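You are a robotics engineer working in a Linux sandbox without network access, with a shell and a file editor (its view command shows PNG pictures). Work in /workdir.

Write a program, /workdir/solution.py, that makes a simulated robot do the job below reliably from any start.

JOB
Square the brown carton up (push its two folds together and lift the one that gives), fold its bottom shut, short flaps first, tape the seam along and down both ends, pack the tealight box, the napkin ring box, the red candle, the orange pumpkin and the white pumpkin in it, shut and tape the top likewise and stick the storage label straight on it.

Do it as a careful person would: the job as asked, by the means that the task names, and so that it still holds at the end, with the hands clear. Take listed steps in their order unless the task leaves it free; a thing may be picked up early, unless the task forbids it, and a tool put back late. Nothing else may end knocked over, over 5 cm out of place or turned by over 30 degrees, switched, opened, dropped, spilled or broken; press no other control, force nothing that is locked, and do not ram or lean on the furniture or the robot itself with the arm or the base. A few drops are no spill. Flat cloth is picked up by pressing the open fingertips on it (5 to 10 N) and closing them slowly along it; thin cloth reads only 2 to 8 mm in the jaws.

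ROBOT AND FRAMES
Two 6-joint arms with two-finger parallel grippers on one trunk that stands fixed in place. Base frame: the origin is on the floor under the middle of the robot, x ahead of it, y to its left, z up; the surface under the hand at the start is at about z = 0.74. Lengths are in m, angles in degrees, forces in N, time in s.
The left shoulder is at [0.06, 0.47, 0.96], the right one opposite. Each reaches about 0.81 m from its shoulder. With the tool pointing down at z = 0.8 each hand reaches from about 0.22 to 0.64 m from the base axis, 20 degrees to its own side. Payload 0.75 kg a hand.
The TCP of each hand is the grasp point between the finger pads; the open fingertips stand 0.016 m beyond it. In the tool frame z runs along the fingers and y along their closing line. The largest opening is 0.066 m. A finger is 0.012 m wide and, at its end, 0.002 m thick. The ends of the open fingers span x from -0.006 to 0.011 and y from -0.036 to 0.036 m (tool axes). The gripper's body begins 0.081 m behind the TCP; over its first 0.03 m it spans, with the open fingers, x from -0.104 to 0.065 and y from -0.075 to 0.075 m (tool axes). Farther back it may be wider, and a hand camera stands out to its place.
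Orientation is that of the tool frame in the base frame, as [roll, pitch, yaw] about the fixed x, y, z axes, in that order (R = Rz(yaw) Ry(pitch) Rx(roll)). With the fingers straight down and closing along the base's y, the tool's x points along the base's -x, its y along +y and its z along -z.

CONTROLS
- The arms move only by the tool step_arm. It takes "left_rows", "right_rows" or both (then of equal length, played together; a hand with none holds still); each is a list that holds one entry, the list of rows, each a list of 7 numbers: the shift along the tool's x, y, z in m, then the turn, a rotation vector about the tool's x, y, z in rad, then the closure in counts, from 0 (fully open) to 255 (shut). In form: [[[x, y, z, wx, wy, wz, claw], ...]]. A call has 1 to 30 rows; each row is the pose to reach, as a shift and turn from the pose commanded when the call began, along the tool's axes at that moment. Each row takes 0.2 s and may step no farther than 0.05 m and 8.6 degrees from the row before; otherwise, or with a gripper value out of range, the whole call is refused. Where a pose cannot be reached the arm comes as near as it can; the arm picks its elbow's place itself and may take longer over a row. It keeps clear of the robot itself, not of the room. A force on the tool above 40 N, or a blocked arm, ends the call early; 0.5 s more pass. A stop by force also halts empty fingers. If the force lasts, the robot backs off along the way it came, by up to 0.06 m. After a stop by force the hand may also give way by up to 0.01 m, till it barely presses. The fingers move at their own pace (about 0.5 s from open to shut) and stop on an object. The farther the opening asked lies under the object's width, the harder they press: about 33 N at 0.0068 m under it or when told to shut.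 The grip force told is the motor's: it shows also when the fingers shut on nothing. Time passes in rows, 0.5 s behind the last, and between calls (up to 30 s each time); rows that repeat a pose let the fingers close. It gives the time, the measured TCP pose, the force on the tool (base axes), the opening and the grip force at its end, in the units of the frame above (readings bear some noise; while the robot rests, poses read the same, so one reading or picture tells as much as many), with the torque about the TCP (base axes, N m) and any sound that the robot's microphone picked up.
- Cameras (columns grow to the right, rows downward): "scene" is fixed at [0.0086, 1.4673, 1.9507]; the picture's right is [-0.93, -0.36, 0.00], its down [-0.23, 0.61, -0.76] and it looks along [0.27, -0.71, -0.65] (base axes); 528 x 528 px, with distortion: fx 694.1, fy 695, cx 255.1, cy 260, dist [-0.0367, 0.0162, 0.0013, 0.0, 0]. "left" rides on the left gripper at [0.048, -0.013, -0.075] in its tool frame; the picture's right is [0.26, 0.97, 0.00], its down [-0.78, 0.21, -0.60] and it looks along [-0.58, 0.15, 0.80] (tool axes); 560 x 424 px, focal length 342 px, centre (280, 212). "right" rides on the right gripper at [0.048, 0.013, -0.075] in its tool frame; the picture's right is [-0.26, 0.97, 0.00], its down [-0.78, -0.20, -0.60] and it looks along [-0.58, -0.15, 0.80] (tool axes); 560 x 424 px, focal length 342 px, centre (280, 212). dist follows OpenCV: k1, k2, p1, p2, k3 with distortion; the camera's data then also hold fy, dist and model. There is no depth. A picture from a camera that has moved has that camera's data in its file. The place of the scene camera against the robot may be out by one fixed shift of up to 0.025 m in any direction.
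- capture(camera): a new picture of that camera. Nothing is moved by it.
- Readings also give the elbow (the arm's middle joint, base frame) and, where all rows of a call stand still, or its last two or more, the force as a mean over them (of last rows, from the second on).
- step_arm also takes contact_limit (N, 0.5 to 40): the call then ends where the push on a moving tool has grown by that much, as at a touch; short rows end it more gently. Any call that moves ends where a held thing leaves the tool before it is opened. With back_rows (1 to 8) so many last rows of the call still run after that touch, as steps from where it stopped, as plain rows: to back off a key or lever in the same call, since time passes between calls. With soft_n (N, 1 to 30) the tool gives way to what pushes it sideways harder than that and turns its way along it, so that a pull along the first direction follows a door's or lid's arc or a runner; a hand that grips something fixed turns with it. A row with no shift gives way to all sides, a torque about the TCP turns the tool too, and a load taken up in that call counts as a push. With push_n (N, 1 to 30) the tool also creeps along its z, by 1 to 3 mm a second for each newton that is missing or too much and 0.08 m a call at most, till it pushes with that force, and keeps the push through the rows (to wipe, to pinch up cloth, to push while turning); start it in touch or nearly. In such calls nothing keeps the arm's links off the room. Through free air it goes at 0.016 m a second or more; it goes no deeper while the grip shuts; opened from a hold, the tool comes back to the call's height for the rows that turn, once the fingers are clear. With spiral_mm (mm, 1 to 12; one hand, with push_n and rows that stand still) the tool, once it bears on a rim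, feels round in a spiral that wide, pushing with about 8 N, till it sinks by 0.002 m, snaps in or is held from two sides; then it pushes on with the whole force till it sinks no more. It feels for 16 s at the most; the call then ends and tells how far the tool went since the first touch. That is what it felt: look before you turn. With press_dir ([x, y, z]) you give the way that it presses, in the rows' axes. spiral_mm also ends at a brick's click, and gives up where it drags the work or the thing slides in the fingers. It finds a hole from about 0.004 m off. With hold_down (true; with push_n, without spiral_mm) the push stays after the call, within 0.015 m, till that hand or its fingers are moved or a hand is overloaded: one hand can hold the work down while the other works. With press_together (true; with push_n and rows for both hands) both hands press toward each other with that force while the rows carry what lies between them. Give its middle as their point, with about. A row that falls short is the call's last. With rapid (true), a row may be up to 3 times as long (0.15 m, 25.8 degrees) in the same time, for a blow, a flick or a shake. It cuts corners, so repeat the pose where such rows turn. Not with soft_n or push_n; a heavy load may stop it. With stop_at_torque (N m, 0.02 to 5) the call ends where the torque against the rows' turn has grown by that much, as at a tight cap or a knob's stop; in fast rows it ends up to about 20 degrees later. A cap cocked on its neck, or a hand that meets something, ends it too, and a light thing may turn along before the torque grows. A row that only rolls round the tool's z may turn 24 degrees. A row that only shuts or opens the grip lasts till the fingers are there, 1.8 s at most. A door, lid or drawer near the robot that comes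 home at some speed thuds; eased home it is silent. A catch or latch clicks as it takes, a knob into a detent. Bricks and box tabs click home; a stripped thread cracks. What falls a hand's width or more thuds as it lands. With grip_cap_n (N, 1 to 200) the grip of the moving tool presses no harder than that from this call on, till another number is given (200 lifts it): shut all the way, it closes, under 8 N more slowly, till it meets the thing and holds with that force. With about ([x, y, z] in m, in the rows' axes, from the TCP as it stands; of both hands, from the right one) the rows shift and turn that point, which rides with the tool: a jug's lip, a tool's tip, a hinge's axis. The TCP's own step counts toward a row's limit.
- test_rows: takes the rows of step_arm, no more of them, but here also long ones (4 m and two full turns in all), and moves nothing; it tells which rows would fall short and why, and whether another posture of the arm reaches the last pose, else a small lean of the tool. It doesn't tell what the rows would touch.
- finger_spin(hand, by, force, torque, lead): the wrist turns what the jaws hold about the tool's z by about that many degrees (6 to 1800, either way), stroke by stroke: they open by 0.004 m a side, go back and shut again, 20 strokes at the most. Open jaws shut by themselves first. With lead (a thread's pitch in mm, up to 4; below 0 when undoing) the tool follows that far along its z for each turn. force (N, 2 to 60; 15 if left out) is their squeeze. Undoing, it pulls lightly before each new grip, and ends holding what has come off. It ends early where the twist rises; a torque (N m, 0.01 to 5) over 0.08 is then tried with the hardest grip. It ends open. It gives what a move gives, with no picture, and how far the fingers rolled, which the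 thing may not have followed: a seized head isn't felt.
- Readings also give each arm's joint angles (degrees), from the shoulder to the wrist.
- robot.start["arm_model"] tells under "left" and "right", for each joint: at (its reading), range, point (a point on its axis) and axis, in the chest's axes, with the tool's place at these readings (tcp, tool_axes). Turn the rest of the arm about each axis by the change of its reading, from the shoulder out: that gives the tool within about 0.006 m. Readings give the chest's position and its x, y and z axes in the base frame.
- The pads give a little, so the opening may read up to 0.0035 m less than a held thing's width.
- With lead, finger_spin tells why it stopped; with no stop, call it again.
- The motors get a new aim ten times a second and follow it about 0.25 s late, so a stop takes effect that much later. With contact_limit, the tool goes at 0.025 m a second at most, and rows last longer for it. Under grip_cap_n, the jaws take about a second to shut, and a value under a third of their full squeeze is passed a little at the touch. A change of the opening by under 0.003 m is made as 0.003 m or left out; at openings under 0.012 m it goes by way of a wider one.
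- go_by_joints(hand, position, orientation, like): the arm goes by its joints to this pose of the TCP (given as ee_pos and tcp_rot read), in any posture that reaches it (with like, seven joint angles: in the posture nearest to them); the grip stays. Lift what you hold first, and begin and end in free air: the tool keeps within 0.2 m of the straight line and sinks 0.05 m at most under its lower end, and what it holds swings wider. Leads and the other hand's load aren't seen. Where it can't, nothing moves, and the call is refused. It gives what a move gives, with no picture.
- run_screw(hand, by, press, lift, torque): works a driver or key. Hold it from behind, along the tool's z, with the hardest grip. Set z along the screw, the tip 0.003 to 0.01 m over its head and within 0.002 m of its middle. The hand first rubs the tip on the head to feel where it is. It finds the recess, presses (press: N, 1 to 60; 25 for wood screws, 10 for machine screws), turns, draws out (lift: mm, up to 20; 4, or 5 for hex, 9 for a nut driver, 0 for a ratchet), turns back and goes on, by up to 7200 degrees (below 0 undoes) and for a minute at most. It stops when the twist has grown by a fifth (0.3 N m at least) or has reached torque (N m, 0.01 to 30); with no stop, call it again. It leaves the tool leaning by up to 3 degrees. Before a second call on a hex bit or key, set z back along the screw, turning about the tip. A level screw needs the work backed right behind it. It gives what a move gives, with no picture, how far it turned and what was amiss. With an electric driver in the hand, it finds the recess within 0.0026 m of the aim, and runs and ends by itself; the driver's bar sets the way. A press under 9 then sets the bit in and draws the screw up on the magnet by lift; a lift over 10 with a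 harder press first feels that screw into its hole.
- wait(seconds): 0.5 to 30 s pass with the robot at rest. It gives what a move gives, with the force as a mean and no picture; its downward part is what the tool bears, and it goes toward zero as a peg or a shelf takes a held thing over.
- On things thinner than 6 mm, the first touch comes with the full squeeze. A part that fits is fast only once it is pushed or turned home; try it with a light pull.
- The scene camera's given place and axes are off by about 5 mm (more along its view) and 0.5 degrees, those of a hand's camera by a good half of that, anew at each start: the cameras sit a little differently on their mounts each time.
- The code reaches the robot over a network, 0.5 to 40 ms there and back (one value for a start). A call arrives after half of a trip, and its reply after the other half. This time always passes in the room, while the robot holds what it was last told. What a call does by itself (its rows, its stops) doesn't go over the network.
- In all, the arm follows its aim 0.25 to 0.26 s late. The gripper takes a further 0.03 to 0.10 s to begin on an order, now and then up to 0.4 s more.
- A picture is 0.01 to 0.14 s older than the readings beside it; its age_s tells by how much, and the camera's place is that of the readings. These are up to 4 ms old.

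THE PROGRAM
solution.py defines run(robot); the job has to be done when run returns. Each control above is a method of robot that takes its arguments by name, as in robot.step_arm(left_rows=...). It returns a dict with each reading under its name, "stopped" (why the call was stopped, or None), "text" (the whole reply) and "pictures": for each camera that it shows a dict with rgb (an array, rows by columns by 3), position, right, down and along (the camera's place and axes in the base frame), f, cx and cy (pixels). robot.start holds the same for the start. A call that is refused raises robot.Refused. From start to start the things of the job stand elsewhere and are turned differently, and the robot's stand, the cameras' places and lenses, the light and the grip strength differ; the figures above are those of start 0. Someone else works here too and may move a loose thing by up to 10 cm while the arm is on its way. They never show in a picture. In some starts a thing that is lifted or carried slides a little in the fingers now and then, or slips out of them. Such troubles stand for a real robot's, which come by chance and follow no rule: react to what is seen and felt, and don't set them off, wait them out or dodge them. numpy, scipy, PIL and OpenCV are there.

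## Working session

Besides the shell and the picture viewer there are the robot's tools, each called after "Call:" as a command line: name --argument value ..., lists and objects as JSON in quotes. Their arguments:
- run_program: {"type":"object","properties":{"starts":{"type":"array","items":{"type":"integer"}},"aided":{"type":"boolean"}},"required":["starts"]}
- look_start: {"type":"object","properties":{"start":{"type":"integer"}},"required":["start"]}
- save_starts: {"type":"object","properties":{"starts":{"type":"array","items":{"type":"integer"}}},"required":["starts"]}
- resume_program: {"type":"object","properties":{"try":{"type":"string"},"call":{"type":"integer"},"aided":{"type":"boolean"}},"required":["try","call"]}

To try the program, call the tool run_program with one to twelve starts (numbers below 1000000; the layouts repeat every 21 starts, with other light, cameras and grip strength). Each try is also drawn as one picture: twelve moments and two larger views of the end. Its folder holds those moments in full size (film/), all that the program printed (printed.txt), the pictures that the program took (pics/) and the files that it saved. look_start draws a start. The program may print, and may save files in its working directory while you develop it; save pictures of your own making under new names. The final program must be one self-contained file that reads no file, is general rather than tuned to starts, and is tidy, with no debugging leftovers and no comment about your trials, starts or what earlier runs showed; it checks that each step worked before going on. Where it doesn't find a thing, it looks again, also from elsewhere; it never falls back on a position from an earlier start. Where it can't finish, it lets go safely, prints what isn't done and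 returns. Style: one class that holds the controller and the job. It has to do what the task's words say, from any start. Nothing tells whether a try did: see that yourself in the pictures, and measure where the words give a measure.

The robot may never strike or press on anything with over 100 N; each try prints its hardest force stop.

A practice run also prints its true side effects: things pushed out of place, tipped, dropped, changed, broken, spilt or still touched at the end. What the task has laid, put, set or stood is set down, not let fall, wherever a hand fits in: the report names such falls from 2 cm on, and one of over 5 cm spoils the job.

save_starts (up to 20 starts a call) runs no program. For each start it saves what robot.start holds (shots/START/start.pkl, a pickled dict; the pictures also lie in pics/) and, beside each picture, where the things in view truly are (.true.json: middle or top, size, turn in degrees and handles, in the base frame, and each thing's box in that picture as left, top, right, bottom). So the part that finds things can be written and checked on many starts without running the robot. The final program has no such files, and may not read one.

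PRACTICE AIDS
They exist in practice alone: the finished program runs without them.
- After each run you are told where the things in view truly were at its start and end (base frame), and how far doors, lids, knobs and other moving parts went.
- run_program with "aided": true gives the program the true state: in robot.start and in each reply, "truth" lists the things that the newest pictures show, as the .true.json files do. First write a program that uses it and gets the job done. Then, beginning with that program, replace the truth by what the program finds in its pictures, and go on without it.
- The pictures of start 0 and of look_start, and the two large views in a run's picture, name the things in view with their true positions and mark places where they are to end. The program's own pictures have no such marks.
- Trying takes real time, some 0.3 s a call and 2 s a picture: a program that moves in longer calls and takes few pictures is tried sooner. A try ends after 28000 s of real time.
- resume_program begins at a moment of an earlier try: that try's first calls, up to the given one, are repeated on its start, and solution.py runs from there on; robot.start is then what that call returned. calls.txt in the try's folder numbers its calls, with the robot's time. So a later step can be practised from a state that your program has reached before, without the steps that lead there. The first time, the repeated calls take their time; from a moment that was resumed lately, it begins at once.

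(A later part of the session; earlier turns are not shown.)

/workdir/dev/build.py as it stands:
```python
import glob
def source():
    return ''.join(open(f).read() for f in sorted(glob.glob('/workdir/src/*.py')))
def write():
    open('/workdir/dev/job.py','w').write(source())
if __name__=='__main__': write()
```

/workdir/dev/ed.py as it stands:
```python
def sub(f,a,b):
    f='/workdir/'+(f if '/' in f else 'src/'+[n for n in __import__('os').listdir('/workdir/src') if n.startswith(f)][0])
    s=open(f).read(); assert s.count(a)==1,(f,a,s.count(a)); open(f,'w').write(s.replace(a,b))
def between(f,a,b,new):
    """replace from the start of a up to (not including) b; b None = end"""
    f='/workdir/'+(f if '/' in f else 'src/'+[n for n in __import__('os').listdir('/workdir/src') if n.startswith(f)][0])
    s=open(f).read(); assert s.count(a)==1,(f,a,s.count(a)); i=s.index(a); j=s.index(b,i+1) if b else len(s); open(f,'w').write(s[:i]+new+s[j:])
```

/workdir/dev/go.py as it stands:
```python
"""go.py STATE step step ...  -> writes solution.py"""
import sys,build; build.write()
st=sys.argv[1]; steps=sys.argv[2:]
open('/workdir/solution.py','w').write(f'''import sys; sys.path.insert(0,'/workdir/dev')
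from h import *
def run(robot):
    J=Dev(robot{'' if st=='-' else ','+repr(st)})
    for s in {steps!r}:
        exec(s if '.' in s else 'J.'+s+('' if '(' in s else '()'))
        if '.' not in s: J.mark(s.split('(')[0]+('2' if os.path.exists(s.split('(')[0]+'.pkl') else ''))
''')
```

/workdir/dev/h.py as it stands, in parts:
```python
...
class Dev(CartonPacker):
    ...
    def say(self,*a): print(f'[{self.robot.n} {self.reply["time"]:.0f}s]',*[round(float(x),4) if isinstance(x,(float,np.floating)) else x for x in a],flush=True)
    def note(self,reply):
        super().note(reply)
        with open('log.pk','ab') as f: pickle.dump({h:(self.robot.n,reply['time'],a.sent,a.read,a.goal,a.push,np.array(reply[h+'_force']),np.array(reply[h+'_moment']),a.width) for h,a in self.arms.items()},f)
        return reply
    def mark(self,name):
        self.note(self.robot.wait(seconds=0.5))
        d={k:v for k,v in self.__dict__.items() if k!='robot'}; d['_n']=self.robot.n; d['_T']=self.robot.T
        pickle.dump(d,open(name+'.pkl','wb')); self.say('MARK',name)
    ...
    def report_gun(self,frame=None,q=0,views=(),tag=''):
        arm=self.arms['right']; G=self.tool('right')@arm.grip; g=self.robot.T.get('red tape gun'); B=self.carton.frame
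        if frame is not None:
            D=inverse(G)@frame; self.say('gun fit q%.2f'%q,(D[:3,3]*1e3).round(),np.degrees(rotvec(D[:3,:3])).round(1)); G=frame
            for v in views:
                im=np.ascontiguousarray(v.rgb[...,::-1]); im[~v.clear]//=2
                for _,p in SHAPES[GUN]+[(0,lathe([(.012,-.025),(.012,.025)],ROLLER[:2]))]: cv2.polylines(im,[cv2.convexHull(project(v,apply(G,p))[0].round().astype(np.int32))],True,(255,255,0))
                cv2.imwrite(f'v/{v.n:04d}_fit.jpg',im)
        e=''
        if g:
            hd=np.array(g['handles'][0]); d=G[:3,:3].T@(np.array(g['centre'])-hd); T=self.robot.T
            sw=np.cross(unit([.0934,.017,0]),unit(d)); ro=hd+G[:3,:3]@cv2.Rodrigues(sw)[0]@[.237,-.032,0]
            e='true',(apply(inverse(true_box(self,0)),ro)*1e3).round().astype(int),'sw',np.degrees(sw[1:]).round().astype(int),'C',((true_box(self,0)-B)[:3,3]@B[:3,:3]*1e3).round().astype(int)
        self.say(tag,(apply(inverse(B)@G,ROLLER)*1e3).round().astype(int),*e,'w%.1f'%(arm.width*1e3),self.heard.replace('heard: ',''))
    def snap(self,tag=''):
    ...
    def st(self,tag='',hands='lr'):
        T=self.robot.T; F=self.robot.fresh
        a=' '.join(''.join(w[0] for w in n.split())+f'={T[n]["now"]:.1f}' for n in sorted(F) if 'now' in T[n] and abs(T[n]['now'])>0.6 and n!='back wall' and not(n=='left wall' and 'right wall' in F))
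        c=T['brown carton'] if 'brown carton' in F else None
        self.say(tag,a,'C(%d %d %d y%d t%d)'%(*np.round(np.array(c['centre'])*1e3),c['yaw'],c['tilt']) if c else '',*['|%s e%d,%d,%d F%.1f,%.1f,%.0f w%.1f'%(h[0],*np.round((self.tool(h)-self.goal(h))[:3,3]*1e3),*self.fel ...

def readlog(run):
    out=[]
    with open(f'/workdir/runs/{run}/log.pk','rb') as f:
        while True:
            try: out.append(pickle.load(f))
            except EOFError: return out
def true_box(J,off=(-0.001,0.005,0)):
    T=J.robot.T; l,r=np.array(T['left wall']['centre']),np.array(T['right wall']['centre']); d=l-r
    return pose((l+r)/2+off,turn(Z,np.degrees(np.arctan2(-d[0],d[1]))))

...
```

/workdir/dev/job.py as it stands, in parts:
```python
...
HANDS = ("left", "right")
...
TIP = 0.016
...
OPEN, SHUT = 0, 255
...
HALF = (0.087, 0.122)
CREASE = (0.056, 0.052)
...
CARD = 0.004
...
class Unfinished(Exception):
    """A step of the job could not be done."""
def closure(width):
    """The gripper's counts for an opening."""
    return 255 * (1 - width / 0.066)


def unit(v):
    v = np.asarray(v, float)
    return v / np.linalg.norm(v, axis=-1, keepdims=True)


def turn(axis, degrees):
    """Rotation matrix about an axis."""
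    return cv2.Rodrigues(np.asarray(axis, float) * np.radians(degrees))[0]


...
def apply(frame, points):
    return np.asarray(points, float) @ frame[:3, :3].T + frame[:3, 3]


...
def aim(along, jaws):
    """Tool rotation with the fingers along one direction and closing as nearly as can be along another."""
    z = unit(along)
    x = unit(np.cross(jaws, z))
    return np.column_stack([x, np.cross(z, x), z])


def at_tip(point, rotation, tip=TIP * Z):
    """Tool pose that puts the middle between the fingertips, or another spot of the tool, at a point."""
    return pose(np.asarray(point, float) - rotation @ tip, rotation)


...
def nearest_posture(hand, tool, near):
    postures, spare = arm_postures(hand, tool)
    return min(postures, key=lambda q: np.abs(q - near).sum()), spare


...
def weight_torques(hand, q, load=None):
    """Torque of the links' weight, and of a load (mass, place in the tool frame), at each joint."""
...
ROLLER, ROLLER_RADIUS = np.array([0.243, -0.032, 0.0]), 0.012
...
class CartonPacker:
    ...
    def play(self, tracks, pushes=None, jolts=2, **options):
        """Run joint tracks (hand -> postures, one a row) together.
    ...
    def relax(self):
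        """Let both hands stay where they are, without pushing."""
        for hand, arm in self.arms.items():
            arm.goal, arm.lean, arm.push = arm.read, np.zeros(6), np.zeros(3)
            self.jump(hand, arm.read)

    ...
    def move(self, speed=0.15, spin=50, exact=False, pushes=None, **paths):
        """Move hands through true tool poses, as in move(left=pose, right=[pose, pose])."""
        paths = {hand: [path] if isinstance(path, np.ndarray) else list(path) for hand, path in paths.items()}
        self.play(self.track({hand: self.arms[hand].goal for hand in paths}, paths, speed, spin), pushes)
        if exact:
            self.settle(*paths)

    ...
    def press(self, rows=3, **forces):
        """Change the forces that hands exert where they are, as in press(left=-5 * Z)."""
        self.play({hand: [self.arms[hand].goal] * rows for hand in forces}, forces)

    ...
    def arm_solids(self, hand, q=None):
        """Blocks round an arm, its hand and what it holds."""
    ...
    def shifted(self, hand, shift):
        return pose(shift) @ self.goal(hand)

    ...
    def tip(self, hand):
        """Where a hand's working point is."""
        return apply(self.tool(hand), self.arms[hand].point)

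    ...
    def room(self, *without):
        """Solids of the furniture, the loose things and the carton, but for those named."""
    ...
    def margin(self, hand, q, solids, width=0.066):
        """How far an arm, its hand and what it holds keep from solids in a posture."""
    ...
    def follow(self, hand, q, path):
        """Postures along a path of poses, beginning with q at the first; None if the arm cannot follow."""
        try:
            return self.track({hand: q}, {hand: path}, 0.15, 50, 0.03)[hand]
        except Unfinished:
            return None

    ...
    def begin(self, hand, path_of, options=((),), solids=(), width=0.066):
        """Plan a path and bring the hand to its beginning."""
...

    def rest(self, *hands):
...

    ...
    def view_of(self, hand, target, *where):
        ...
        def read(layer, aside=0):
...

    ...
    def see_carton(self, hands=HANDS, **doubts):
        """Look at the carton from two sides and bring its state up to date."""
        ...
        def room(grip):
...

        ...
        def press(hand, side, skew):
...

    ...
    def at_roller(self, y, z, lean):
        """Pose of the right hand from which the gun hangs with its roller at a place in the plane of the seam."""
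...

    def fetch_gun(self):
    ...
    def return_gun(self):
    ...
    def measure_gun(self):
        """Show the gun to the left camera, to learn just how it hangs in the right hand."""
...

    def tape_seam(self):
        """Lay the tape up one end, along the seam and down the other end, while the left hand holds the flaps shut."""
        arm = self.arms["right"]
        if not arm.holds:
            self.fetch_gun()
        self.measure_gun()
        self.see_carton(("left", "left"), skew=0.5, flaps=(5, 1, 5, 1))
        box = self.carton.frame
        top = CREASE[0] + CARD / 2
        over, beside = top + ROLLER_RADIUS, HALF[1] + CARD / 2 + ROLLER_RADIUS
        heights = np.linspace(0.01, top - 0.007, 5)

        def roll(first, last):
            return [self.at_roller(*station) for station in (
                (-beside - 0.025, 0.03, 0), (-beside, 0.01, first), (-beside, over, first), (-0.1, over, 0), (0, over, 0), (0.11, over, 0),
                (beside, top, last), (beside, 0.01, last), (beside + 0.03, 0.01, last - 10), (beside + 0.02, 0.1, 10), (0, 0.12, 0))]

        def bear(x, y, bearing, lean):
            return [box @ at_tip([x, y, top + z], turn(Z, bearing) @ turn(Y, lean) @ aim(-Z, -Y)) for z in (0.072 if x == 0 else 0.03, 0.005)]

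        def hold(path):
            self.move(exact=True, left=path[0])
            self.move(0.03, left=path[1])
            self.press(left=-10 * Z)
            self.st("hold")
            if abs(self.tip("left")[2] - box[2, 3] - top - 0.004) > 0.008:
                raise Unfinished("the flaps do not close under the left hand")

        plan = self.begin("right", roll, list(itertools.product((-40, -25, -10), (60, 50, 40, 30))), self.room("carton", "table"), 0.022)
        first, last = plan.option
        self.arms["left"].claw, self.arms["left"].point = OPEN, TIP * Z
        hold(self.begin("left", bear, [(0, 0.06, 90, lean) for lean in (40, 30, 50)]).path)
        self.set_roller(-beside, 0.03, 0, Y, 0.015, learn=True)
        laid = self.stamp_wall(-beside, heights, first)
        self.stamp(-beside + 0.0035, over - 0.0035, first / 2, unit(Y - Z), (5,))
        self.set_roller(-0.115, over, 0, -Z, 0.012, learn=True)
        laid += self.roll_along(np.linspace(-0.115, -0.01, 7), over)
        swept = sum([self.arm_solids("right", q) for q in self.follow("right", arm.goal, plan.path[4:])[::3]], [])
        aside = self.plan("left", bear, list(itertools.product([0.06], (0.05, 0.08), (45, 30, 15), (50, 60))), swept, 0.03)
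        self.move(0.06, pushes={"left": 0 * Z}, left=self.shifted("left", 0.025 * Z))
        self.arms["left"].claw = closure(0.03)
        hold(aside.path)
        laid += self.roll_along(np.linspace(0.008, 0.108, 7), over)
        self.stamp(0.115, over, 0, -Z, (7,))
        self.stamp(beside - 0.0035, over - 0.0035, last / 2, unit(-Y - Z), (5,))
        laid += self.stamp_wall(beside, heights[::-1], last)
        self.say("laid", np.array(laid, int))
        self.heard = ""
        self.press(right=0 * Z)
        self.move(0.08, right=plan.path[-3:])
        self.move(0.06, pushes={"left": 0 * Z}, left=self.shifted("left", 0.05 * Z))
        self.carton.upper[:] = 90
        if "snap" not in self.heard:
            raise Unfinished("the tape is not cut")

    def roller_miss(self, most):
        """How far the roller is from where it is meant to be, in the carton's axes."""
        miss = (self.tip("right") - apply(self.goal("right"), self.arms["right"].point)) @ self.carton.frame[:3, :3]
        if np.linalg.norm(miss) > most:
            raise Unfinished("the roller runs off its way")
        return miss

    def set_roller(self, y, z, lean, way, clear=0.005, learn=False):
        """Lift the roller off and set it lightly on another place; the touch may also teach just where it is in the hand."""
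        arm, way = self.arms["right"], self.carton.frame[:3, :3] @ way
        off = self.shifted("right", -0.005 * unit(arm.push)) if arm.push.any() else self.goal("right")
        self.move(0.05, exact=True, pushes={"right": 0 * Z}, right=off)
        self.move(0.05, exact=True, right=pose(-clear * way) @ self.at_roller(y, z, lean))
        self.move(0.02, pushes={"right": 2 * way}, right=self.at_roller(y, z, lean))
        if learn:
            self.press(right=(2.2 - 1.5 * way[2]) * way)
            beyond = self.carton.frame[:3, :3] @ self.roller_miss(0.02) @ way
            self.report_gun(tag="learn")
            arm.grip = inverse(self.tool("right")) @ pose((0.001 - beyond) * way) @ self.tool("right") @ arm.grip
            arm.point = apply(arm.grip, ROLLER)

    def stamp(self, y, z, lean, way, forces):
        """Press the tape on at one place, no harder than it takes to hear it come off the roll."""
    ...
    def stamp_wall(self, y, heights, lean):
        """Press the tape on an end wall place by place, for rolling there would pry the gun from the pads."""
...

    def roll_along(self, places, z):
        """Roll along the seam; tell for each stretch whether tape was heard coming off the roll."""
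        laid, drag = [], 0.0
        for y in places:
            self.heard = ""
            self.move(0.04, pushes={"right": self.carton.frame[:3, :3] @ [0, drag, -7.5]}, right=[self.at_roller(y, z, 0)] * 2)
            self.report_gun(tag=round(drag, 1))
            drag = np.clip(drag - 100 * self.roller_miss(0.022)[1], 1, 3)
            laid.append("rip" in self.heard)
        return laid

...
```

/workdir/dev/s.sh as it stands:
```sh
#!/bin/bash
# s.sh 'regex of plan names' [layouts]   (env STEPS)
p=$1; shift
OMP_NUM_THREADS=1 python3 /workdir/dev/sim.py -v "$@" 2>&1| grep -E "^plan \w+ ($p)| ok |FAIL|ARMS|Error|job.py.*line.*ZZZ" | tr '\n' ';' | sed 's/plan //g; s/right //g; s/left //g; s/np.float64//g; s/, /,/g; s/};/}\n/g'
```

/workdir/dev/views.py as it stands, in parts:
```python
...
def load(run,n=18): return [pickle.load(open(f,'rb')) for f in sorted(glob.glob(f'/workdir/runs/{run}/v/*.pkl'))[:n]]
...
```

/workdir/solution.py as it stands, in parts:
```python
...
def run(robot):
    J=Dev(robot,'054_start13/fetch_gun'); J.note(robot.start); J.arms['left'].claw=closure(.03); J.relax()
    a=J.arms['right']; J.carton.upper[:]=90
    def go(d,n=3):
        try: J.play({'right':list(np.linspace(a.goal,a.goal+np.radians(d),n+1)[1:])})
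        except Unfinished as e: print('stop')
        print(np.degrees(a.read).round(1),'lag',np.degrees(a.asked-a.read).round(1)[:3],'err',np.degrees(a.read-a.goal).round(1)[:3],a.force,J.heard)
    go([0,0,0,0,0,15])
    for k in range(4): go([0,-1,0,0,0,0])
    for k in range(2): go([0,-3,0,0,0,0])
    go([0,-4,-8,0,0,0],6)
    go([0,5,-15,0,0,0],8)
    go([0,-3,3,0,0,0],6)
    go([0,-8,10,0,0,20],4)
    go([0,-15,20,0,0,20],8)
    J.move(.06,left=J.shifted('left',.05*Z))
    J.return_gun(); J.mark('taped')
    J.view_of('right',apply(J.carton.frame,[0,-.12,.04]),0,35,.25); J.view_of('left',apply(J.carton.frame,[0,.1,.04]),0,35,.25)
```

View /tmp/a.png

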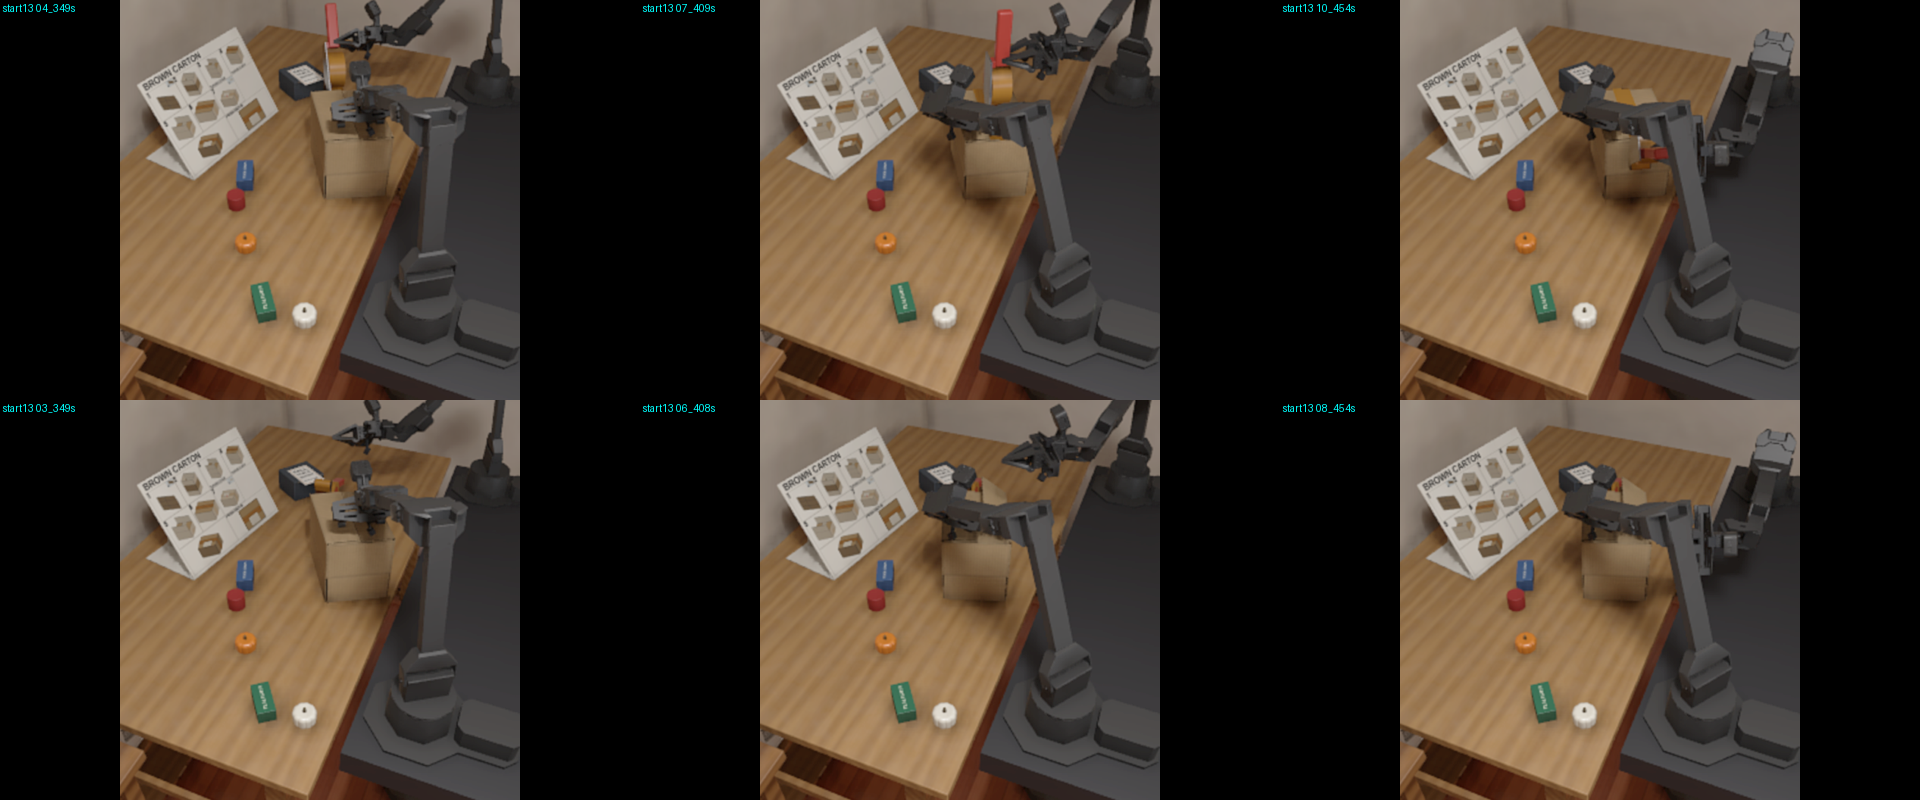

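```bash
cd /workdir
python3 - <<'E'
s=open('/workdir/solution.py').read()
s=s.replace("J.relax()\n","J.relax(); print(J.arms['right'].width); assert J.arms['right'].width>.015\n")
open('/workdir/solution.py','w').write(s)
E
```

```text
(no output)
```

Call:
resume_program --try "057_start13" --call 328 --aided true

```text
start 13: the program crashed; ended at 478 s after 2 calls; force stops 0; side effects: decor carton back bottom is still touched; picture: runs/059_start13/film.png
truly, at the start (base frame, m): brown carton middle [0.391, 0.14, 0.742], turned -94.0 degrees; tealight box middle [0.391, 0.502, 0.758], turned -53.0 degrees; brown carton inside top [0.342, 0.143, 0.828], turned -94.0 degrees; napkin ring box middle [0.628, 0.128, 0.76], turned 115.0 degrees; red candle middle [0.603, 0.229, 0.761], turned -4.0 degrees; orange pumpkin middle [0.509, 0.358, 0.762], turned 2.0 degrees; white pumpkin middle [0.293, 0.501, 0.762], turned -118.0 degrees; storage label middle [0.649, -0.373, 0.815], turned -125.0 degrees; brown carton back wall middle [0.379, -0.03, 0.752], turned to 178.0 degrees (shut 90.0, open 0.0); brown carton back bottom flap middle [0.281, -0.023, 0.752], turned to 0.0 degrees (shut 90.0, open 0.0); brown carton back top flap middle [0.478, -0.037, 0.752], turned to 0.0 degrees (shut 90.0, open 0.0); brown carton front bottom flap middle [0.293, 0.147, 0.742], turned to 0.0 degrees (shut 90.0, open 0.0); brown carton left wall middle [0.394, 0.175, 0.749], turned to 2.0 degrees (shut 90.0, open 0.0); brown carton left bottom flap middle [0.299, 0.181, 0.749], turned to 0.0 degrees (shut 90.0, open 0.0); brown carton front top flap middle [0.49, 0.133, 0.742], turned to 0.0 degrees (shut 90.0, open 0.0); brown carton left top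 flap middle [0.488, 0.168, 0.749], turned to 0.0 degrees (shut 90.0, open 0.0)
truly, at the end (base frame, m): brown carton middle [0.327, -0.03, 0.881], turned -69.0 degrees; tealight box middle [0.391, 0.502, 0.758], turned -53.0 degrees; brown carton inside top [0.408, 0.001, 0.931], turned -69.0 degrees; napkin ring box middle [0.628, 0.128, 0.76], turned 115.0 degrees; red candle middle [0.603, 0.229, 0.761], turned -4.0 degrees; orange pumpkin middle [0.509, 0.358, 0.762], turned 2.0 degrees; white pumpkin middle [0.293, 0.501, 0.762], turned -118.0 degrees; storage label middle [0.649, -0.373, 0.815], turned -125.0 degrees; brown carton left bottom flap middle [0.379, 0.071, 0.934], turned to 89.5 degrees (shut 90.0, open 0.0); brown carton back bottom flap middle [0.451, 0.011, 0.939], turned to 87.3 degrees (shut 90.0, open 0.0); brown carton front bottom flap middle [0.359, -0.017, 0.963], turned to 53.3 degrees (shut 90.0, open 0.0); brown carton left wall middle [0.366, 0.112, 0.881], turned to 87.7 degrees (shut 90.0, open 0.0); brown carton back wall middle [0.491, 0.026, 0.881], turned to 92.3 degrees (shut 90.0, open 0.0); brown carton right bottom flap middle [0.439, -0.075, 0.933], turned to 89.7 degrees (shut 90.0, open 0.0); brown carton left top flap middle [0.366, 0.112, 0.787], turned to 0.0 degrees (shut 90.0, open 0.0); brown carton right wall middle [0.453, -0.116, 0.881], turned to 87.7 degrees (shut 90.0, open 0.0)
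truly, parts that move: brown carton back wall turns from 90 (shut) to 0 (open) degrees: 178 at the start, 92.3 to 178 on the way, 92.3 at the end; brown carton back bottom flap turns from 90 (shut) to 0 (open) degrees: 0 at the start, 0 to 88.1 on the way, 87.3 at the end; brown carton back top flap turns from 90 (shut) to 0 (open) degrees: 0 at the start, 0 to 0 on the way, 0 at the end; brown carton front bottom flap turns from 90 (shut) to 0 (open) degrees: 0 at the start, 0 to 53.3 on the way, 53.3 at the end; brown carton left wall turns from 90 (shut) to 0 (open) degrees: 2 at the start, 2 to 87.7 on the way, 87.7 at the end; brown carton left bottom flap turns from 90 (shut) to 0 (open) degrees: 0 at the start, 0 to 89.6 on the way, 89.5 at the end; brown carton front top flap turns from 90 (shut) to 0 (open) degrees: 0 at the start, 0 to 0 on the way, 0 at the end; brown carton left top flap turns from 90 (shut) to 0 (open) degrees: 0 at the start, 0 to 0 on the way, 0 at the end
resumed 174 297.4 476.2
0.0
Traceback (most recent call last):
  File "solution.py", line 4, in run
    J=Dev(robot,'054_start13/fetch_gun'); J.note(robot.start); J.arms['left'].claw=closure(.03); J.relax(); print(J.arms['right'].width); assert J.arms['right'].width>.015
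                                                                                                                                                 ^^^^^^^^^^^^^^^^^^^^^^^^^^
AssertionError
```

```bash
cd /workdir && python3 - <<'E'
import sys; sys.path.insert(0,'dev')
from ed import *
between('50','    def tape_seam','    def roller_miss','''    def tape_seam(self):
        """Lay the tape up one end, along the seam and down the other end, while the left hand holds the flaps shut."""
        arm = self.arms["right"]
        if not arm.holds:
            self.fetch_gun()
        self.measure_gun()
        self.see_carton(("left", "left"), skew=0.5, flaps=(5, 1, 5, 1))
        box = self.carton.frame
        top = CREASE[0] + CARD / 2
        over, beside = top + ROLLER_RADIUS, HALF[1] + CARD / 2 + ROLLER_RADIUS

        def roll(first, last):
            return [self.at_roller(*station) for station in (
                (-beside - 0.025, 0.03, 0), (-beside, 0.01, first), (-beside, over, first), (-0.1, over, 0), (0, over, 0), (0.11, over, 0),
                (beside, top, last), (beside, 0.01, last), (beside + 0.035, -0.015, last - 15), (beside + 0.03, 0.1, 10), (0, 0.12, 0))]

        def bear(x, y, bearing, lean):
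            return [box @ at_tip([x, y, top + z], turn(Z, bearing) @ turn(Y, lean) @ aim(-Z, -Y)) for z in (0.072 if x == 0 else 0.03, 0.005)]

        def hold(path):
            self.move(exact=True, left=path[0])
            self.move(0.03, left=path[1])
            self.press(left=-10 * Z)
            self.st("hold")
            if abs(self.tip("left")[2] - box[2, 3] - top - 0.004) > 0.008:
                raise Unfinished("the flaps do not close under the left hand")

        plan = self.begin("right", roll, list(itertools.product((-40, -25, -10), (50, 40, 30))), self.room("carton", "table"), 0.022)
        first, last = plan.option
        self.arms["left"].claw, self.arms["left"].point = OPEN, TIP * Z
        hold(self.begin("left", bear, [(0, 0.06, 90, lean) for lean in (40, 30, 50)]).path)
        self.set_roller(-beside, 0.03, 0, Y, 0.015, learn=True)
        laid = self.stamp_wall(-beside, np.linspace(0.01, top - 0.007, 5), first)
        self.stamp(-beside + 0.0035, over - 0.0035, first / 2, unit(Y - Z), (5,))
        self.set_roller(-0.115, over, 0, -Z, 0.012, learn=True)
        laid += self.roll_along((-0.115, over), (-0.01, over), 0, -7.5 * Z)
        swept = sum([self.arm_solids("right", q) for q in self.follow("right", arm.goal, plan.path[4:])[::3]], [])
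        aside = self.plan("left", bear, list(itertools.product([0.06], (0.05, 0.08), (45, 30, 15), (50, 60))), swept, 0.03)
        self.move(0.06, pushes={"left": 0 * Z}, left=self.shifted("left", 0.025 * Z))
        self.arms["left"].claw = closure(0.03)
        hold(aside.path)
        laid += self.roll_along((0.008, over), (0.108, over), 0, -7.5 * Z)
        self.stamp(0.115, over, 0, -Z, (7,))
        self.stamp(beside - 0.0035, over - 0.0035, last / 2, unit(-Y - Z), (5,))
        self.set_roller(beside, top - 0.003, last, -Y)
        laid += self.roll_along((beside, top - 0.003), (beside, 0.007), last, -5 * Y)
        self.say("laid", np.array(laid, int))
        self.heard = ""
        self.move(0.04, pushes={"right": 0 * Z}, right=plan.path[-3])
        self.report_gun()
        self.move(0.05, right=plan.path[-2])
        self.report_gun()
        self.move(0.08, right=plan.path[-1])
        self.report_gun()
        self.move(0.06, pushes={"left": 0 * Z}, left=self.shifted("left", 0.05 * Z))
        self.carton.upper[:] = 90
        if "snap" not in self.heard:
            raise Unfinished("the tape is not cut")

''')
between('50','    def roll_along',None,'''    def roll_along(self, start, end, lean, push):
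        """Roll from one place to another; tell for each stretch whether tape was heard coming off the roll."""
        laid, drag, way = [], 0.0, unit([0, *np.subtract(end, start)])
        for y, z in np.linspace(start, end, int(np.linalg.norm(np.subtract(end, start)) / 0.018) + 2):
            self.move(0.04, pushes={"right": self.carton.frame[:3, :3] @ (push + drag * way)}, right=[self.at_roller(y, z, lean)] * 2)
            self.report_gun(tag=round(drag, 1))
            drag = np.clip(drag - 100 * self.roller_miss(0.025) @ way, 0, 3)
            laid.append("rip" in self.heard)
            self.heard = ""
        return laid
''')
sub('50','self.move(0.05, exact=True, pushes={"right": 0 * Z}, right=off)','self.move(0.05, pushes={"right": 0 * Z}, right=[off] * 2)')
sub('dev/h.py',"'w%.1f'%(arm.width*1e3),self.heard","'w%.1f F%d q2 %.1f'%(arm.width*1e3,np.linalg.norm(arm.force),np.degrees(arm.asked-arm.read)[1]),self.heard")
sub('dev/h.py',",'C',((true_box(self,0)-B)[:3,3]@B[:3,:3]*1e3).round().astype(int)","")
E
python3 dev/build.py; STEPS='square_up;stand_up;fold_short_flaps;fold_long_flaps;tape_seam;return_gun' dev/s.sh 'roll|bear' 13 5
python3 dev/go.py 054_start13/fetch_gun tape_seam return_gun "J.view_of('right',apply(J.carton.frame,[0,-.12,.04]),0,35,.25)" "J.view_of('left',apply(J.carton.frame,[0,.1,.04]),0,35,.25)"
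```

```text
roll (-40,50) 50;bear (0,0.06,90,40) 50;bear (0.06,0.05,45,50) 15;13 ok t=335 calls=181 cpu=7 {'wp': '0.38,-0.02,30'}
roll (-40,50) 50;bear (0,0.06,90,40) 50;bear (0.06,0.05,45,50) 15;5 ok t=347 calls=190 cpu=10 {'wp': '0.39,-0.04,30'}
```

Call:
resume_program --try "054_start13" --call 174 --aided true

```text
start 13: the program crashed; ended at 421 s after 94 calls; force stops 1, the hardest at 40 N; side effects: decor carton back bottom is still touched; tape gun is still touched; picture: runs/060_start13/film.png
truly, at the start (base frame, m): brown carton middle [0.391, 0.14, 0.742], turned -94.0 degrees; tealight box middle [0.391, 0.502, 0.758], turned -53.0 degrees; brown carton inside top [0.342, 0.143, 0.828], turned -94.0 degrees; napkin ring box middle [0.628, 0.128, 0.76], turned 115.0 degrees; red candle middle [0.603, 0.229, 0.761], turned -4.0 degrees; orange pumpkin middle [0.509, 0.358, 0.762], turned 2.0 degrees; white pumpkin middle [0.293, 0.501, 0.762], turned -118.0 degrees; storage label middle [0.649, -0.373, 0.815], turned -125.0 degrees; brown carton back wall middle [0.379, -0.03, 0.752], turned to 178.0 degrees (shut 90.0, open 0.0); brown carton back bottom flap middle [0.281, -0.023, 0.752], turned to 0.0 degrees (shut 90.0, open 0.0); brown carton back top flap middle [0.478, -0.037, 0.752], turned to 0.0 degrees (shut 90.0, open 0.0); brown carton front bottom flap middle [0.293, 0.147, 0.742], turned to 0.0 degrees (shut 90.0, open 0.0); brown carton left wall middle [0.394, 0.175, 0.749], turned to 2.0 degrees (shut 90.0, open 0.0); brown carton left bottom flap middle [0.299, 0.181, 0.749], turned to 0.0 degrees (shut 90.0, open 0.0); brown carton front top flap middle [0.49, 0.133, 0.742], turned to 0.0 degrees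 (shut 90.0, open 0.0); brown carton left top flap middle [0.488, 0.168, 0.749], turned to 0.0 degrees (shut 90.0, open 0.0)
truly, at the end (base frame, m): brown carton middle [0.299, -0.065, 0.881], turned -59.0 degrees; tealight box middle [0.391, 0.502, 0.758], turned -53.0 degrees; napkin ring box middle [0.628, 0.128, 0.76], turned 115.0 degrees; red candle middle [0.603, 0.229, 0.761], turned -4.0 degrees; orange pumpkin middle [0.509, 0.358, 0.762], turned 2.0 degrees; white pumpkin middle [0.293, 0.501, 0.762], turned -118.0 degrees; storage label middle [0.649, -0.373, 0.815], turned -125.0 degrees; brown carton back bottom flap middle [0.415, -0.004, 0.937], turned to 90.3 degrees (shut 90.0, open 0.0); red tape gun middle [0.265, 0.151, 0.964], turned -63.0 degrees; brown carton left bottom flap middle [0.334, 0.043, 0.933], turned to 90.0 degrees (shut 90.0, open 0.0); brown carton back wall middle [0.452, 0.018, 0.881], turned to 92.3 degrees (shut 90.0, open 0.0); brown carton left wall middle [0.314, 0.081, 0.881], turned to 87.7 degrees (shut 90.0, open 0.0); brown carton front bottom flap middle [0.337, -0.043, 0.937], turned to 90.2 degrees (shut 90.0, open 0.0); brown carton right bottom flap middle [0.417, -0.091, 0.933], turned to 90.0 degrees (shut 90.0, open 0.0); brown carton back top flap middle [0.452, 0.018, 0.783], turned to 0.2 degrees (shut 90.0, open 0.0); brown carton left top flap middle [0.314, 0.081, 0.787], turned to -0.0 degrees (shut 90.0, open 0.0)
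truly, parts that move: brown carton back wall turns from 90 (shut) to 0 (open) degrees: 178 at the start, 92.2 to 178 on the way, 92.3 at the end; brown carton back bottom flap turns from 90 (shut) to 0 (open) degrees: 0 at the start, 0 to 90.3 on the way, 90.3 at the end; brown carton back top flap turns from 90 (shut) to 0 (open) degrees: 0 at the start, 0 to 0.8 on the way, 0.2 at the end; brown carton front bottom flap turns from 90 (shut) to 0 (open) degrees: 0 at the start, 0 to 90.3 on the way, 90.2 at the end; brown carton left wall turns from 90 (shut) to 0 (open) degrees: 2 at the start, 2 to 87.7 on the way, 87.7 at the end; brown carton left bottom flap turns from 90 (shut) to 0 (open) degrees: 0 at the start, 0 to 90 on the way, 90 at the end; brown carton front top flap turns from 90 (shut) to 0 (open) degrees: 0 at the start, 0 to 1.9 on the way, 1.9 at the end; brown carton left top flap turns from 90 (shut) to 0 (open) degrees: 0 at the start, 0 to 0 on the way, -0 at the end
 5 67] sw [2 1] w21.8 F6 q2 0.1 rip
[243 392s] 0.0 [-2 28 68] true [-4 23 67] sw [1 1] w21.8 F5 q2 0.3 rip
[244 394s] 0.0 [-3 43 68] true [-3 41 67] sw [1 0] w21.8 F7 q2 0.3 
[245 395s] 0.0 [-2 61 68] true [-2 55 67] sw [1 1] w21.8 F7 q2 0.3 rip
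[246 396s] 0.0 [-2 76 68] true [-3 72 67] sw [1 1] w21.8 F6 q2 0.3 rip
[247 398s] 0.0 [-1 93 68] true [-2 90 67] sw [1 0] w21.8 F7 q2 0.2 rip
[248 399s] 0.0 [ -2 110  68] true [ -2 104  67] sw [1 1] w21.8 F6 q2 0.3 rip
[253 403s] 7 [  0 116  68] true [ -2 114  68] sw [1 0] w21.8 F7 q2 0.1 
[257 409s] 5 [  4 129  66] true [  1 125  65] sw [0 0] w21.8 F10 q2 -2.2 
[261 414s] 0.0 [  8 121  42] true [  5 133  26] sw [ 0 -7] w23.2 F22 q2 -4.2 rip
[262] !! step_arm None ['heard: snap']
[262 415s] 0.0 [  9 118  35] true [  5 133  16] sw [ 0 -8] w23.4 F8 q2 -1.1 snap
[263 416s] 0.0 [  9 118  24] true [  4 133   6] sw [-1 -8] w23.6 F3 q2 -0.9 rip
[264] !! step_arm None ['heard: snap']
[264 418s] 0.1 [  9 118   9] true [  4 133 -10] sw [-1 -8] w23.6 F4 q2 -1.0 snap
[264 418s] laid [1 1 1 1 1 1 0 1 1 1 1 1 1 1 0 1 1 1 1 1 0 1 0]
[265 418s]  [ -2 162 -35] true [ -6 180 -48] sw [ 0 -8] w23.6 F24 q2 -5.1 
[266] !! step_arm stopped in row 4 (right hand): the force on the tool passed its limit at 40 N (the readings are from after the stop); the commanded pose is now the measured one []
Traceback (most recent call last):
  File "solution.py", line 6, in run
    exec(s if '.' in s else 'J.'+s+('' if '(' in s else '()'))
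    ~~~~^^^^^^^^^^^^^^^^^^^^^^^^^^^^^^^^^^^^^^^^^^^^^^^^^^^^^^
  File "<string>", line 1, in <module>
  File "/workdir/dev/job.py", line 1510, in tape_seam
    self.move(0.05, right=plan.path[-2])
    ~~~~~~~~~^^^^^^^^^^^^^^^^^^^^^^^^^^^
  File "/workdir/dev/job.py", line 546, in move
    self.play(self.track({hand: self.arms[hand].goal for hand in paths}, paths, speed, spin), pushes)
    ~~~~~~~~~^^^^^^^^^^^^^^^^^^^^^^^^^^^^^^^^^^^^^^^^^^^^^^^^^^^^^^^^^^^^^^^^^^^^^^^^^^^^^^^^^^^^^^^^
  File "/workdir/dev/job.py", line 499, in play
    raise Unfinished(f"a move fell short: {reply['stopped'] or 'out of reach'}")
job.Unfinished: a move fell short: stopped in row 4 (right hand): the force on the tool passed its limit at 40 N (the readings are from after the stop); the commanded pose is now the measured one
```

```bash
cd /workdir && python3 - <<'E'
import sys,glob; sys.path.insert(0,'dev')
from h import *
rows=[]
for r in sorted(glob.glob('runs/0[3-6]*/log.pk')):
    run=r.split('/')[1]
    try: L=readlog(run)
    except Exception as e: continue
    for a,b in zip(L,L[1:]):
        for h in HANDS:
            if len(b[h])!=9 or b[h][2] is None: continue
            n,t,sent,read,goal,push,F,M,w=b[h]
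            gun=h=='right' and .02<w<.024 and run[:3] in('031','032','033','034','054','055','057','060','030')
            tq=weight_torques(h,read,(.35,np.zeros(3)) if gun else None)[1]
            d=np.degrees(read-a[h][3])[1]; lag=np.degrees(nearest_posture(h,sent,read)[0]-read)[1]
            if not push.any() and (abs(d)>.5 or lag<-3): rows.append((tq,d,lag,gun,int(run[:3]),n,np.degrees(read[1]),np.linalg.norm(F)))
R=np.array(rows)
for g in (0,1):
  for lo in np.arange(3,13):
    s=R[(R[:,0]>=lo)&(R[:,0]<lo+1)&(R[:,3]==g)]; u=s[s[:,1]<-.5]; d=s[s[:,1]>.5]; k=s[abs(s[:,1])<=.5]
    f=lambda x: '%d: %.1f %.1f %.1f'%(len(x),*np.percentile(x[:,2],[0,50,100])) if len(x) else '-'
    print(g,lo,'up',f(u),'| down',f(d),'| stuck',f(k))
L=readlog('060_start13')
for e in L[-12:]:
    n,t,sent,read,goal,push,F,M,w=e['right']; print(n,F,np.degrees(read).round(1),np.degrees(nearest_posture('right',sent,read)[0]-read).round(1))
E
```

```text
0 3 up 54: -1.5 -1.0 19.9 | down 15: -0.3 -0.2 0.1 | stuck -
0 4 up 12: -1.5 -1.4 -1.2 | down 13: -0.4 -0.2 0.1 | stuck -
0 5 up 84: -2.0 -1.5 0.0 | down 67: -0.6 -0.2 0.2 | stuck -
0 6 up 30: -2.1 -1.8 -1.4 | down 75: -0.5 -0.2 1.9 | stuck -
0 7 up 37: -2.5 -1.9 -0.0 | down 83: -1.1 -0.3 0.5 | stuck 2: -39.4 -39.4 -39.4
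0 8 up 15: -2.8 -2.2 -1.6 | down 23: -0.5 -0.2 0.3 | stuck -
0 9 up 6: -2.8 -2.6 -0.3 | down 3: -0.8 -0.4 -0.2 | stuck 4: -53.0 -53.0 -53.0
0 10 up - | down - | stuck -
0 11 up - | down - | stuck -
0 12 up - | down - | stuck -
1 3 up - | down - | stuck -
1 4 up 1: -1.6 -1.6 -1.6 | down - | stuck -
1 5 up 18: -2.1 -1.8 -0.4 | down 7: -0.6 -0.4 -0.3 | stuck -
1 6 up 15: -2.2 -2.0 -1.6 | down 6: -0.6 -0.4 -0.2 | stuck -
1 7 up - | down 5: -0.7 -0.6 -0.5 | stuck -
1 8 up 7: -2.5 -2.3 -2.2 | down 4: -0.7 -0.5 -0.5 | stuck -
1 9 up - | down 2: -0.9 -0.9 -0.9 | stuck -
1 10 up - | down 3: -0.5 -0.4 -0.3 | stuck -
1 11 up 1: -5.1 -5.1 -5.1 | down 8: -1.1 -0.4 -0.1 | stuck 15: -61.4 -4.3 -3.3
1 12 up - | down - | stuck -
257 [-1.5 10.1 -0.6] [ 85.5  28.5  73.9  80.9 -55.7 -99.5] [-1.8 -2.2 -0.2 -0.5 -0.7 -4. ]
258 [-1.9 -8.5 -4.4] [  86.6   29.3   72.    81.9  -56.1 -102.1] [-0.2 -0.9 -1.  -1.   0.2 -0.7]
259 [  0.6 -11.1  -4.7] [  90.9   47.1   50.3   85.7  -60.4 -131.5] [ 0.  -1.  -1.  -0.6 -0.1 -1.8]
260 [-1.6 21.6 -7.9] [  90.5   46.9   52.4   85.3  -60.3 -129.6] [-1.3 -4.3  0.2 -1.2 -0.3 -3.5]
261 [-1.7 21.7 -7.4] [  89.    46.8   52.9   85.2  -60.8 -129.7] [-1.8 -4.2 -0.2 -1.2 -0.8 -5.7]
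262 [-1.4  8.1 -1.6] [  89.    46.7   55.    83.4  -61.  -127.5] [-1.8 -1.1 -0.6 -0.9 -1.1 -5. ]
263 [-2.5  2.5 -1.6] [  89.    47.5   55.7   82.5  -61.4 -125.8] [-1.8 -0.9  0.1 -1.3 -1.  -4.1]
264 [-2.7  4.  -1.2] [  89.    48.6   56.6   81.3  -61.8 -123.5] [-1.8 -1.   0.4 -1.3 -0.8 -3.8]
265 [  0.   21.7 -11.3] [  89.8   47.4   61.7   79.8  -59.8 -105.8] [ 0.  -5.1 -0.  -1.6 -0.1 -0.2]
266 [-0.6 -4.  -3. ] [  90.3   47.4   65.    79.2  -58.6 -101.7] [ -5.7 -26.4   9.2   3.1   5.4  11.2]
267 [-0.5 -7.2 -3.1] [  90.3   47.4   64.8   79.5  -58.8 -101.6] [ -5.7 -26.4   9.4   2.8   5.6  11.1]
268 [ 0.1 -1.9 -5.7] [  90.2   47.4   64.7   79.5  -58.8 -101.5] [ -5.7 -26.4   9.4   2.7   5.5  11. ]
```

```bash
cd /workdir
cat > solution.py <<'E'
import sys; sys.path.insert(0,'/workdir/dev')
from h import *
def run(robot):
    J=Dev(robot,'054_start13/fetch_gun'); J.note(robot.start); J.arms['left'].claw=closure(.03); a=J.arms['right']; a.load=(.5,a.load[1]); J.relax(); assert a.width>.015
    J.carton.upper[:]=90
    def go(d,n=3):
        try: J.play({'right':list(np.linspace(a.goal,a.goal+np.radians(d),n+1)[1:])})
        except Unfinished as e: print('stop')
        print(np.degrees(a.read).round(1),'lag',np.degrees(a.asked-a.read).round(1)[1:4],'err',np.degrees(a.read-a.goal).round(1)[1:4],a.force,weight_torques('right',a.read,a.load)[1].round(1),round(J.margin('right',a.read,J.arm_solids('left')+J.room(),.022)*1e3),J.heard)
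    J.move(.06,left=J.shifted('left',.05*Z)); J.rest('left'); J.st()
    go([0,0,-30,0,0,0],10)
    for k in range(4):
        go([0,0,0,0,-10,0]); go([0,-2,0,0,0,0],2); go([0,2,0,0,0,0],2)
    go([0,-6,0,0,0,0],2); go([0,-12,12,0,0,0],4)
    go([0,-15,20,0,20,20],8)
    J.return_gun(); J.mark('taped')
    J.view_of('right',apply(J.carton.frame,[0,-.12,.04]),0,35,.3); J.view_of('left',apply(J.carton.frame,[0,.1,.04]),0,35,.3)
E
```

```text
(no output)
```

Call:
resume_program --try "060_start13" --call 268 --aided true

```text
start 13: the program ran to its end; ended at 479 s after 36 calls; force stops 2, the hardest at 40 N; side effects: none; picture: runs/061_start13/film.png
truly, at the start (base frame, m): brown carton middle [0.391, 0.14, 0.742], turned -94.0 degrees; tealight box middle [0.391, 0.502, 0.758], turned -53.0 degrees; brown carton inside top [0.342, 0.143, 0.828], turned -94.0 degrees; napkin ring box middle [0.628, 0.128, 0.76], turned 115.0 degrees; red candle middle [0.603, 0.229, 0.761], turned -4.0 degrees; orange pumpkin middle [0.509, 0.358, 0.762], turned 2.0 degrees; white pumpkin middle [0.293, 0.501, 0.762], turned -118.0 degrees; storage label middle [0.649, -0.373, 0.815], turned -125.0 degrees; brown carton back wall middle [0.379, -0.03, 0.752], turned to 178.0 degrees (shut 90.0, open 0.0); brown carton back bottom flap middle [0.281, -0.023, 0.752], turned to 0.0 degrees (shut 90.0, open 0.0); brown carton back top flap middle [0.478, -0.037, 0.752], turned to 0.0 degrees (shut 90.0, open 0.0); brown carton front bottom flap middle [0.293, 0.147, 0.742], turned to 0.0 degrees (shut 90.0, open 0.0); brown carton left wall middle [0.394, 0.175, 0.749], turned to 2.0 degrees (shut 90.0, open 0.0); brown carton left bottom flap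 middle [0.299, 0.181, 0.749], turned to 0.0 degrees (shut 90.0, open 0.0); brown carton front top flap middle [0.49, 0.133, 0.742], turned to 0.0 degrees (shut 90.0, open 0.0); brown carton left top flap middle [0.488, 0.168, 0.749], turned to 0.0 degrees (shut 90.0, open 0.0)
truly, at the end (base frame, m): brown carton middle [0.299, -0.065, 0.881], turned -59.0 degrees; tealight box middle [0.391, 0.502, 0.758], turned -53.0 degrees; brown carton inside top [0.374, -0.021, 0.931], turned -59.0 degrees; napkin ring box middle [0.628, 0.128, 0.76], turned 115.0 degrees; red candle middle [0.603, 0.229, 0.761], turned -4.0 degrees; orange pumpkin middle [0.509, 0.358, 0.762], turned 2.0 degrees; white pumpkin middle [0.293, 0.501, 0.762], turned -118.0 degrees; storage label middle [0.649, -0.373, 0.815], turned -125.0 degrees; brown carton right bottom flap middle [0.417, -0.091, 0.933], turned to 90.0 degrees (shut 90.0, open 0.0); brown carton left wall middle [0.314, 0.081, 0.881], turned to 87.7 degrees (shut 90.0, open 0.0); brown carton left bottom flap middle [0.334, 0.043, 0.933], turned to 90.0 degrees (shut 90.0, open 0.0); brown carton front bottom flap middle [0.337, -0.043, 0.937], turned to 90.2 degrees (shut 90.0, open 0.0); brown carton right wall middle [0.438, -0.129, 0.881], turned to 87.7 degrees (shut 90.0, open 0.0); brown carton back bottom flap middle [0.415, -0.004, 0.937], turned to 90.3 degrees (shut 90.0, open 0.0); brown carton left top flap middle [0.314, 0.081, 0.787], turned to -0.0 degrees (shut 90.0, open 0.0); red tape gun middle [0.397, -0.346, 0.769], turned 27.0 degrees
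truly, parts that move: brown carton back wall turns from 90 (shut) to 0 (open) degrees: 178 at the start, 92.2 to 178 on the way, 92.3 at the end; brown carton back bottom flap turns from 90 (shut) to 0 (open) degrees: 0 at the start, 0 to 90.3 on the way, 90.3 at the end; brown carton back top flap turns from 90 (shut) to 0 (open) degrees: 0 at the start, 0 to 0.8 on the way, 0.2 at the end; brown carton front bottom flap turns from 90 (shut) to 0 (open) degrees: 0 at the start, 0 to 90.3 on the way, 90.2 at the end; brown carton left wall turns from 90 (shut) to 0 (open) degrees: 2 at the start, 2 to 87.7 on the way, 87.7 at the end; brown carton left bottom flap turns from 90 (shut) to 0 (open) degrees: 0 at the start, 0 to 90 on the way, 90 at the end; brown carton front top flap turns from 90 (shut) to 0 (open) degrees: 0 at the start, 0 to 1.7 on the way, 1.7 at the end; brown carton left top flap turns from 90 (shut) to 0 (open) degrees: 0 at the start, 0 to 0 on the way, -0 at the end
resumed 174 297.4 421.2
[178 428s]  bbf=90.3 fbf=90.2 ftf=1.7 lbf=90.0 lw=87.7 rbf=90.0 C(299 -65 881 y-59 t90) |l e1,-1,1 F0.0,-0.6,2 w30.1 |r e0,0,0 F0.1,0.0,-1 w22.3
[  90.3   47.7   34.7   79.2  -58.8 -100.5] lag [-2.1 -1.5 -0.8] err [ 0.2  0.1 -0.3] [ 0.1 -3.3 -5.6] 12.3 50 
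[  90.3   47.6   34.2   79.4  -68.8 -100.5] lag [-2.  -0.9 -1. ] err [ 0.2 -0.5 -0.2] [-0.4 10.  -2.6] 12.0 50 
[  90.3   46.1   33.6   79.4  -69.  -100.8] lag [-3.6 -0.3 -1. ] err [ 0.6 -1.1 -0.1] [ 0.1  7.9 -4.3] 11.8 50 
[  90.3   47.7   33.9   79.4  -68.9 -100.7] lag [-0.8 -0.6 -1. ] err [ 0.2 -0.7 -0.2] [ 0.3 -2.2 -2.1] 12.0 50 
[  90.2   48.2   33.7   79.3  -78.7 -100.7] lag [-1.4 -0.3 -1. ] err [ 0.8 -1.  -0.2] [-0.2  2.  -2.3] 11.7 50 
[  90.3   48.    35.    79.3  -79.  -100.3] lag [-5.4 -1.7 -1. ] err [ 2.5  0.3 -0.2] [ 0.4 37.5 -3. ] 11.7 50 
[  90.3   48.1   35.7   79.3  -79.3 -100.1] lag [-1.2 -2.4 -1. ] err [ 0.6  1.1 -0.2] [-0.3 10.6 -2.1] 11.7 50 
[  90.2   48.2   35.2   79.2  -89.  -100.3] lag [-1.3 -1.9 -0.9] err [ 0.8  0.6 -0.4] [ 0.3  9.2 -2.5] 11.4 50 
[  90.3   45.    35.1   79.2  -89.2 -100.6] lag [-2.4 -1.7 -0.9] err [-0.4  0.4 -0.3] [-0.1 10.7 -4.1] 11.2 50 
[  90.2   47.5   34.6   79.3  -89.3 -100.8] lag [-0.6 -1.2 -1. ] err [ 0.  -0.  -0.3] [  0.1 -11.1  -6.6] 11.4 50 
[  90.3   47.7   34.9   79.3  -99.1 -100.3] lag [-0.8 -1.5 -0.9] err [ 0.2  0.3 -0.3] [ 1.1 -9.2 -5.1] 11.1 47 
[  90.3   44.6   35.3   79.5  -99.2 -100.3] lag [-1.9 -1.9 -1.2] err [-0.9  0.7 -0. ] [-1.1 14.3 -2.3] 10.8 50 
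[  90.3   47.8   34.2   79.5  -99.2 -100.4] lag [-0.9 -0.8 -1.2] err [ 0.4 -0.4 -0. ] [  0.2 -11.1  -5.8] 11.1 48 
[192] !! step_arm stopped in row 2 (right hand): the force on the tool passed its limit at 40 N (the readings are from after the stop); the commanded pose is now the measured one []
stop
[ 90.3  46.8  36.6  79.9 -99.2 -98.5] lag [-1.7 -1.1 -1.1] err [-0.   0.3 -0.1] [-0.9  8.3 -3.8] 11.0 46 
[ 90.3  35.1  47.9  79.9 -99.4 -98.5] lag [-2.9  0.  -1.1] err [ 0.3 -0.4 -0.1] [ 0.8 12.  -1.4] 10.1 50 
[ 90.4  20.1  67.9  80.1 -79.6 -78.9] lag [-2.7 -0.1 -1.3] err [ 0.3 -0.4  0.1] [ 0.  10.5 -2.5] 9.3 50 
[196 448s] plan right lay (25, 0) 14
[204 471s] MARK taped
```

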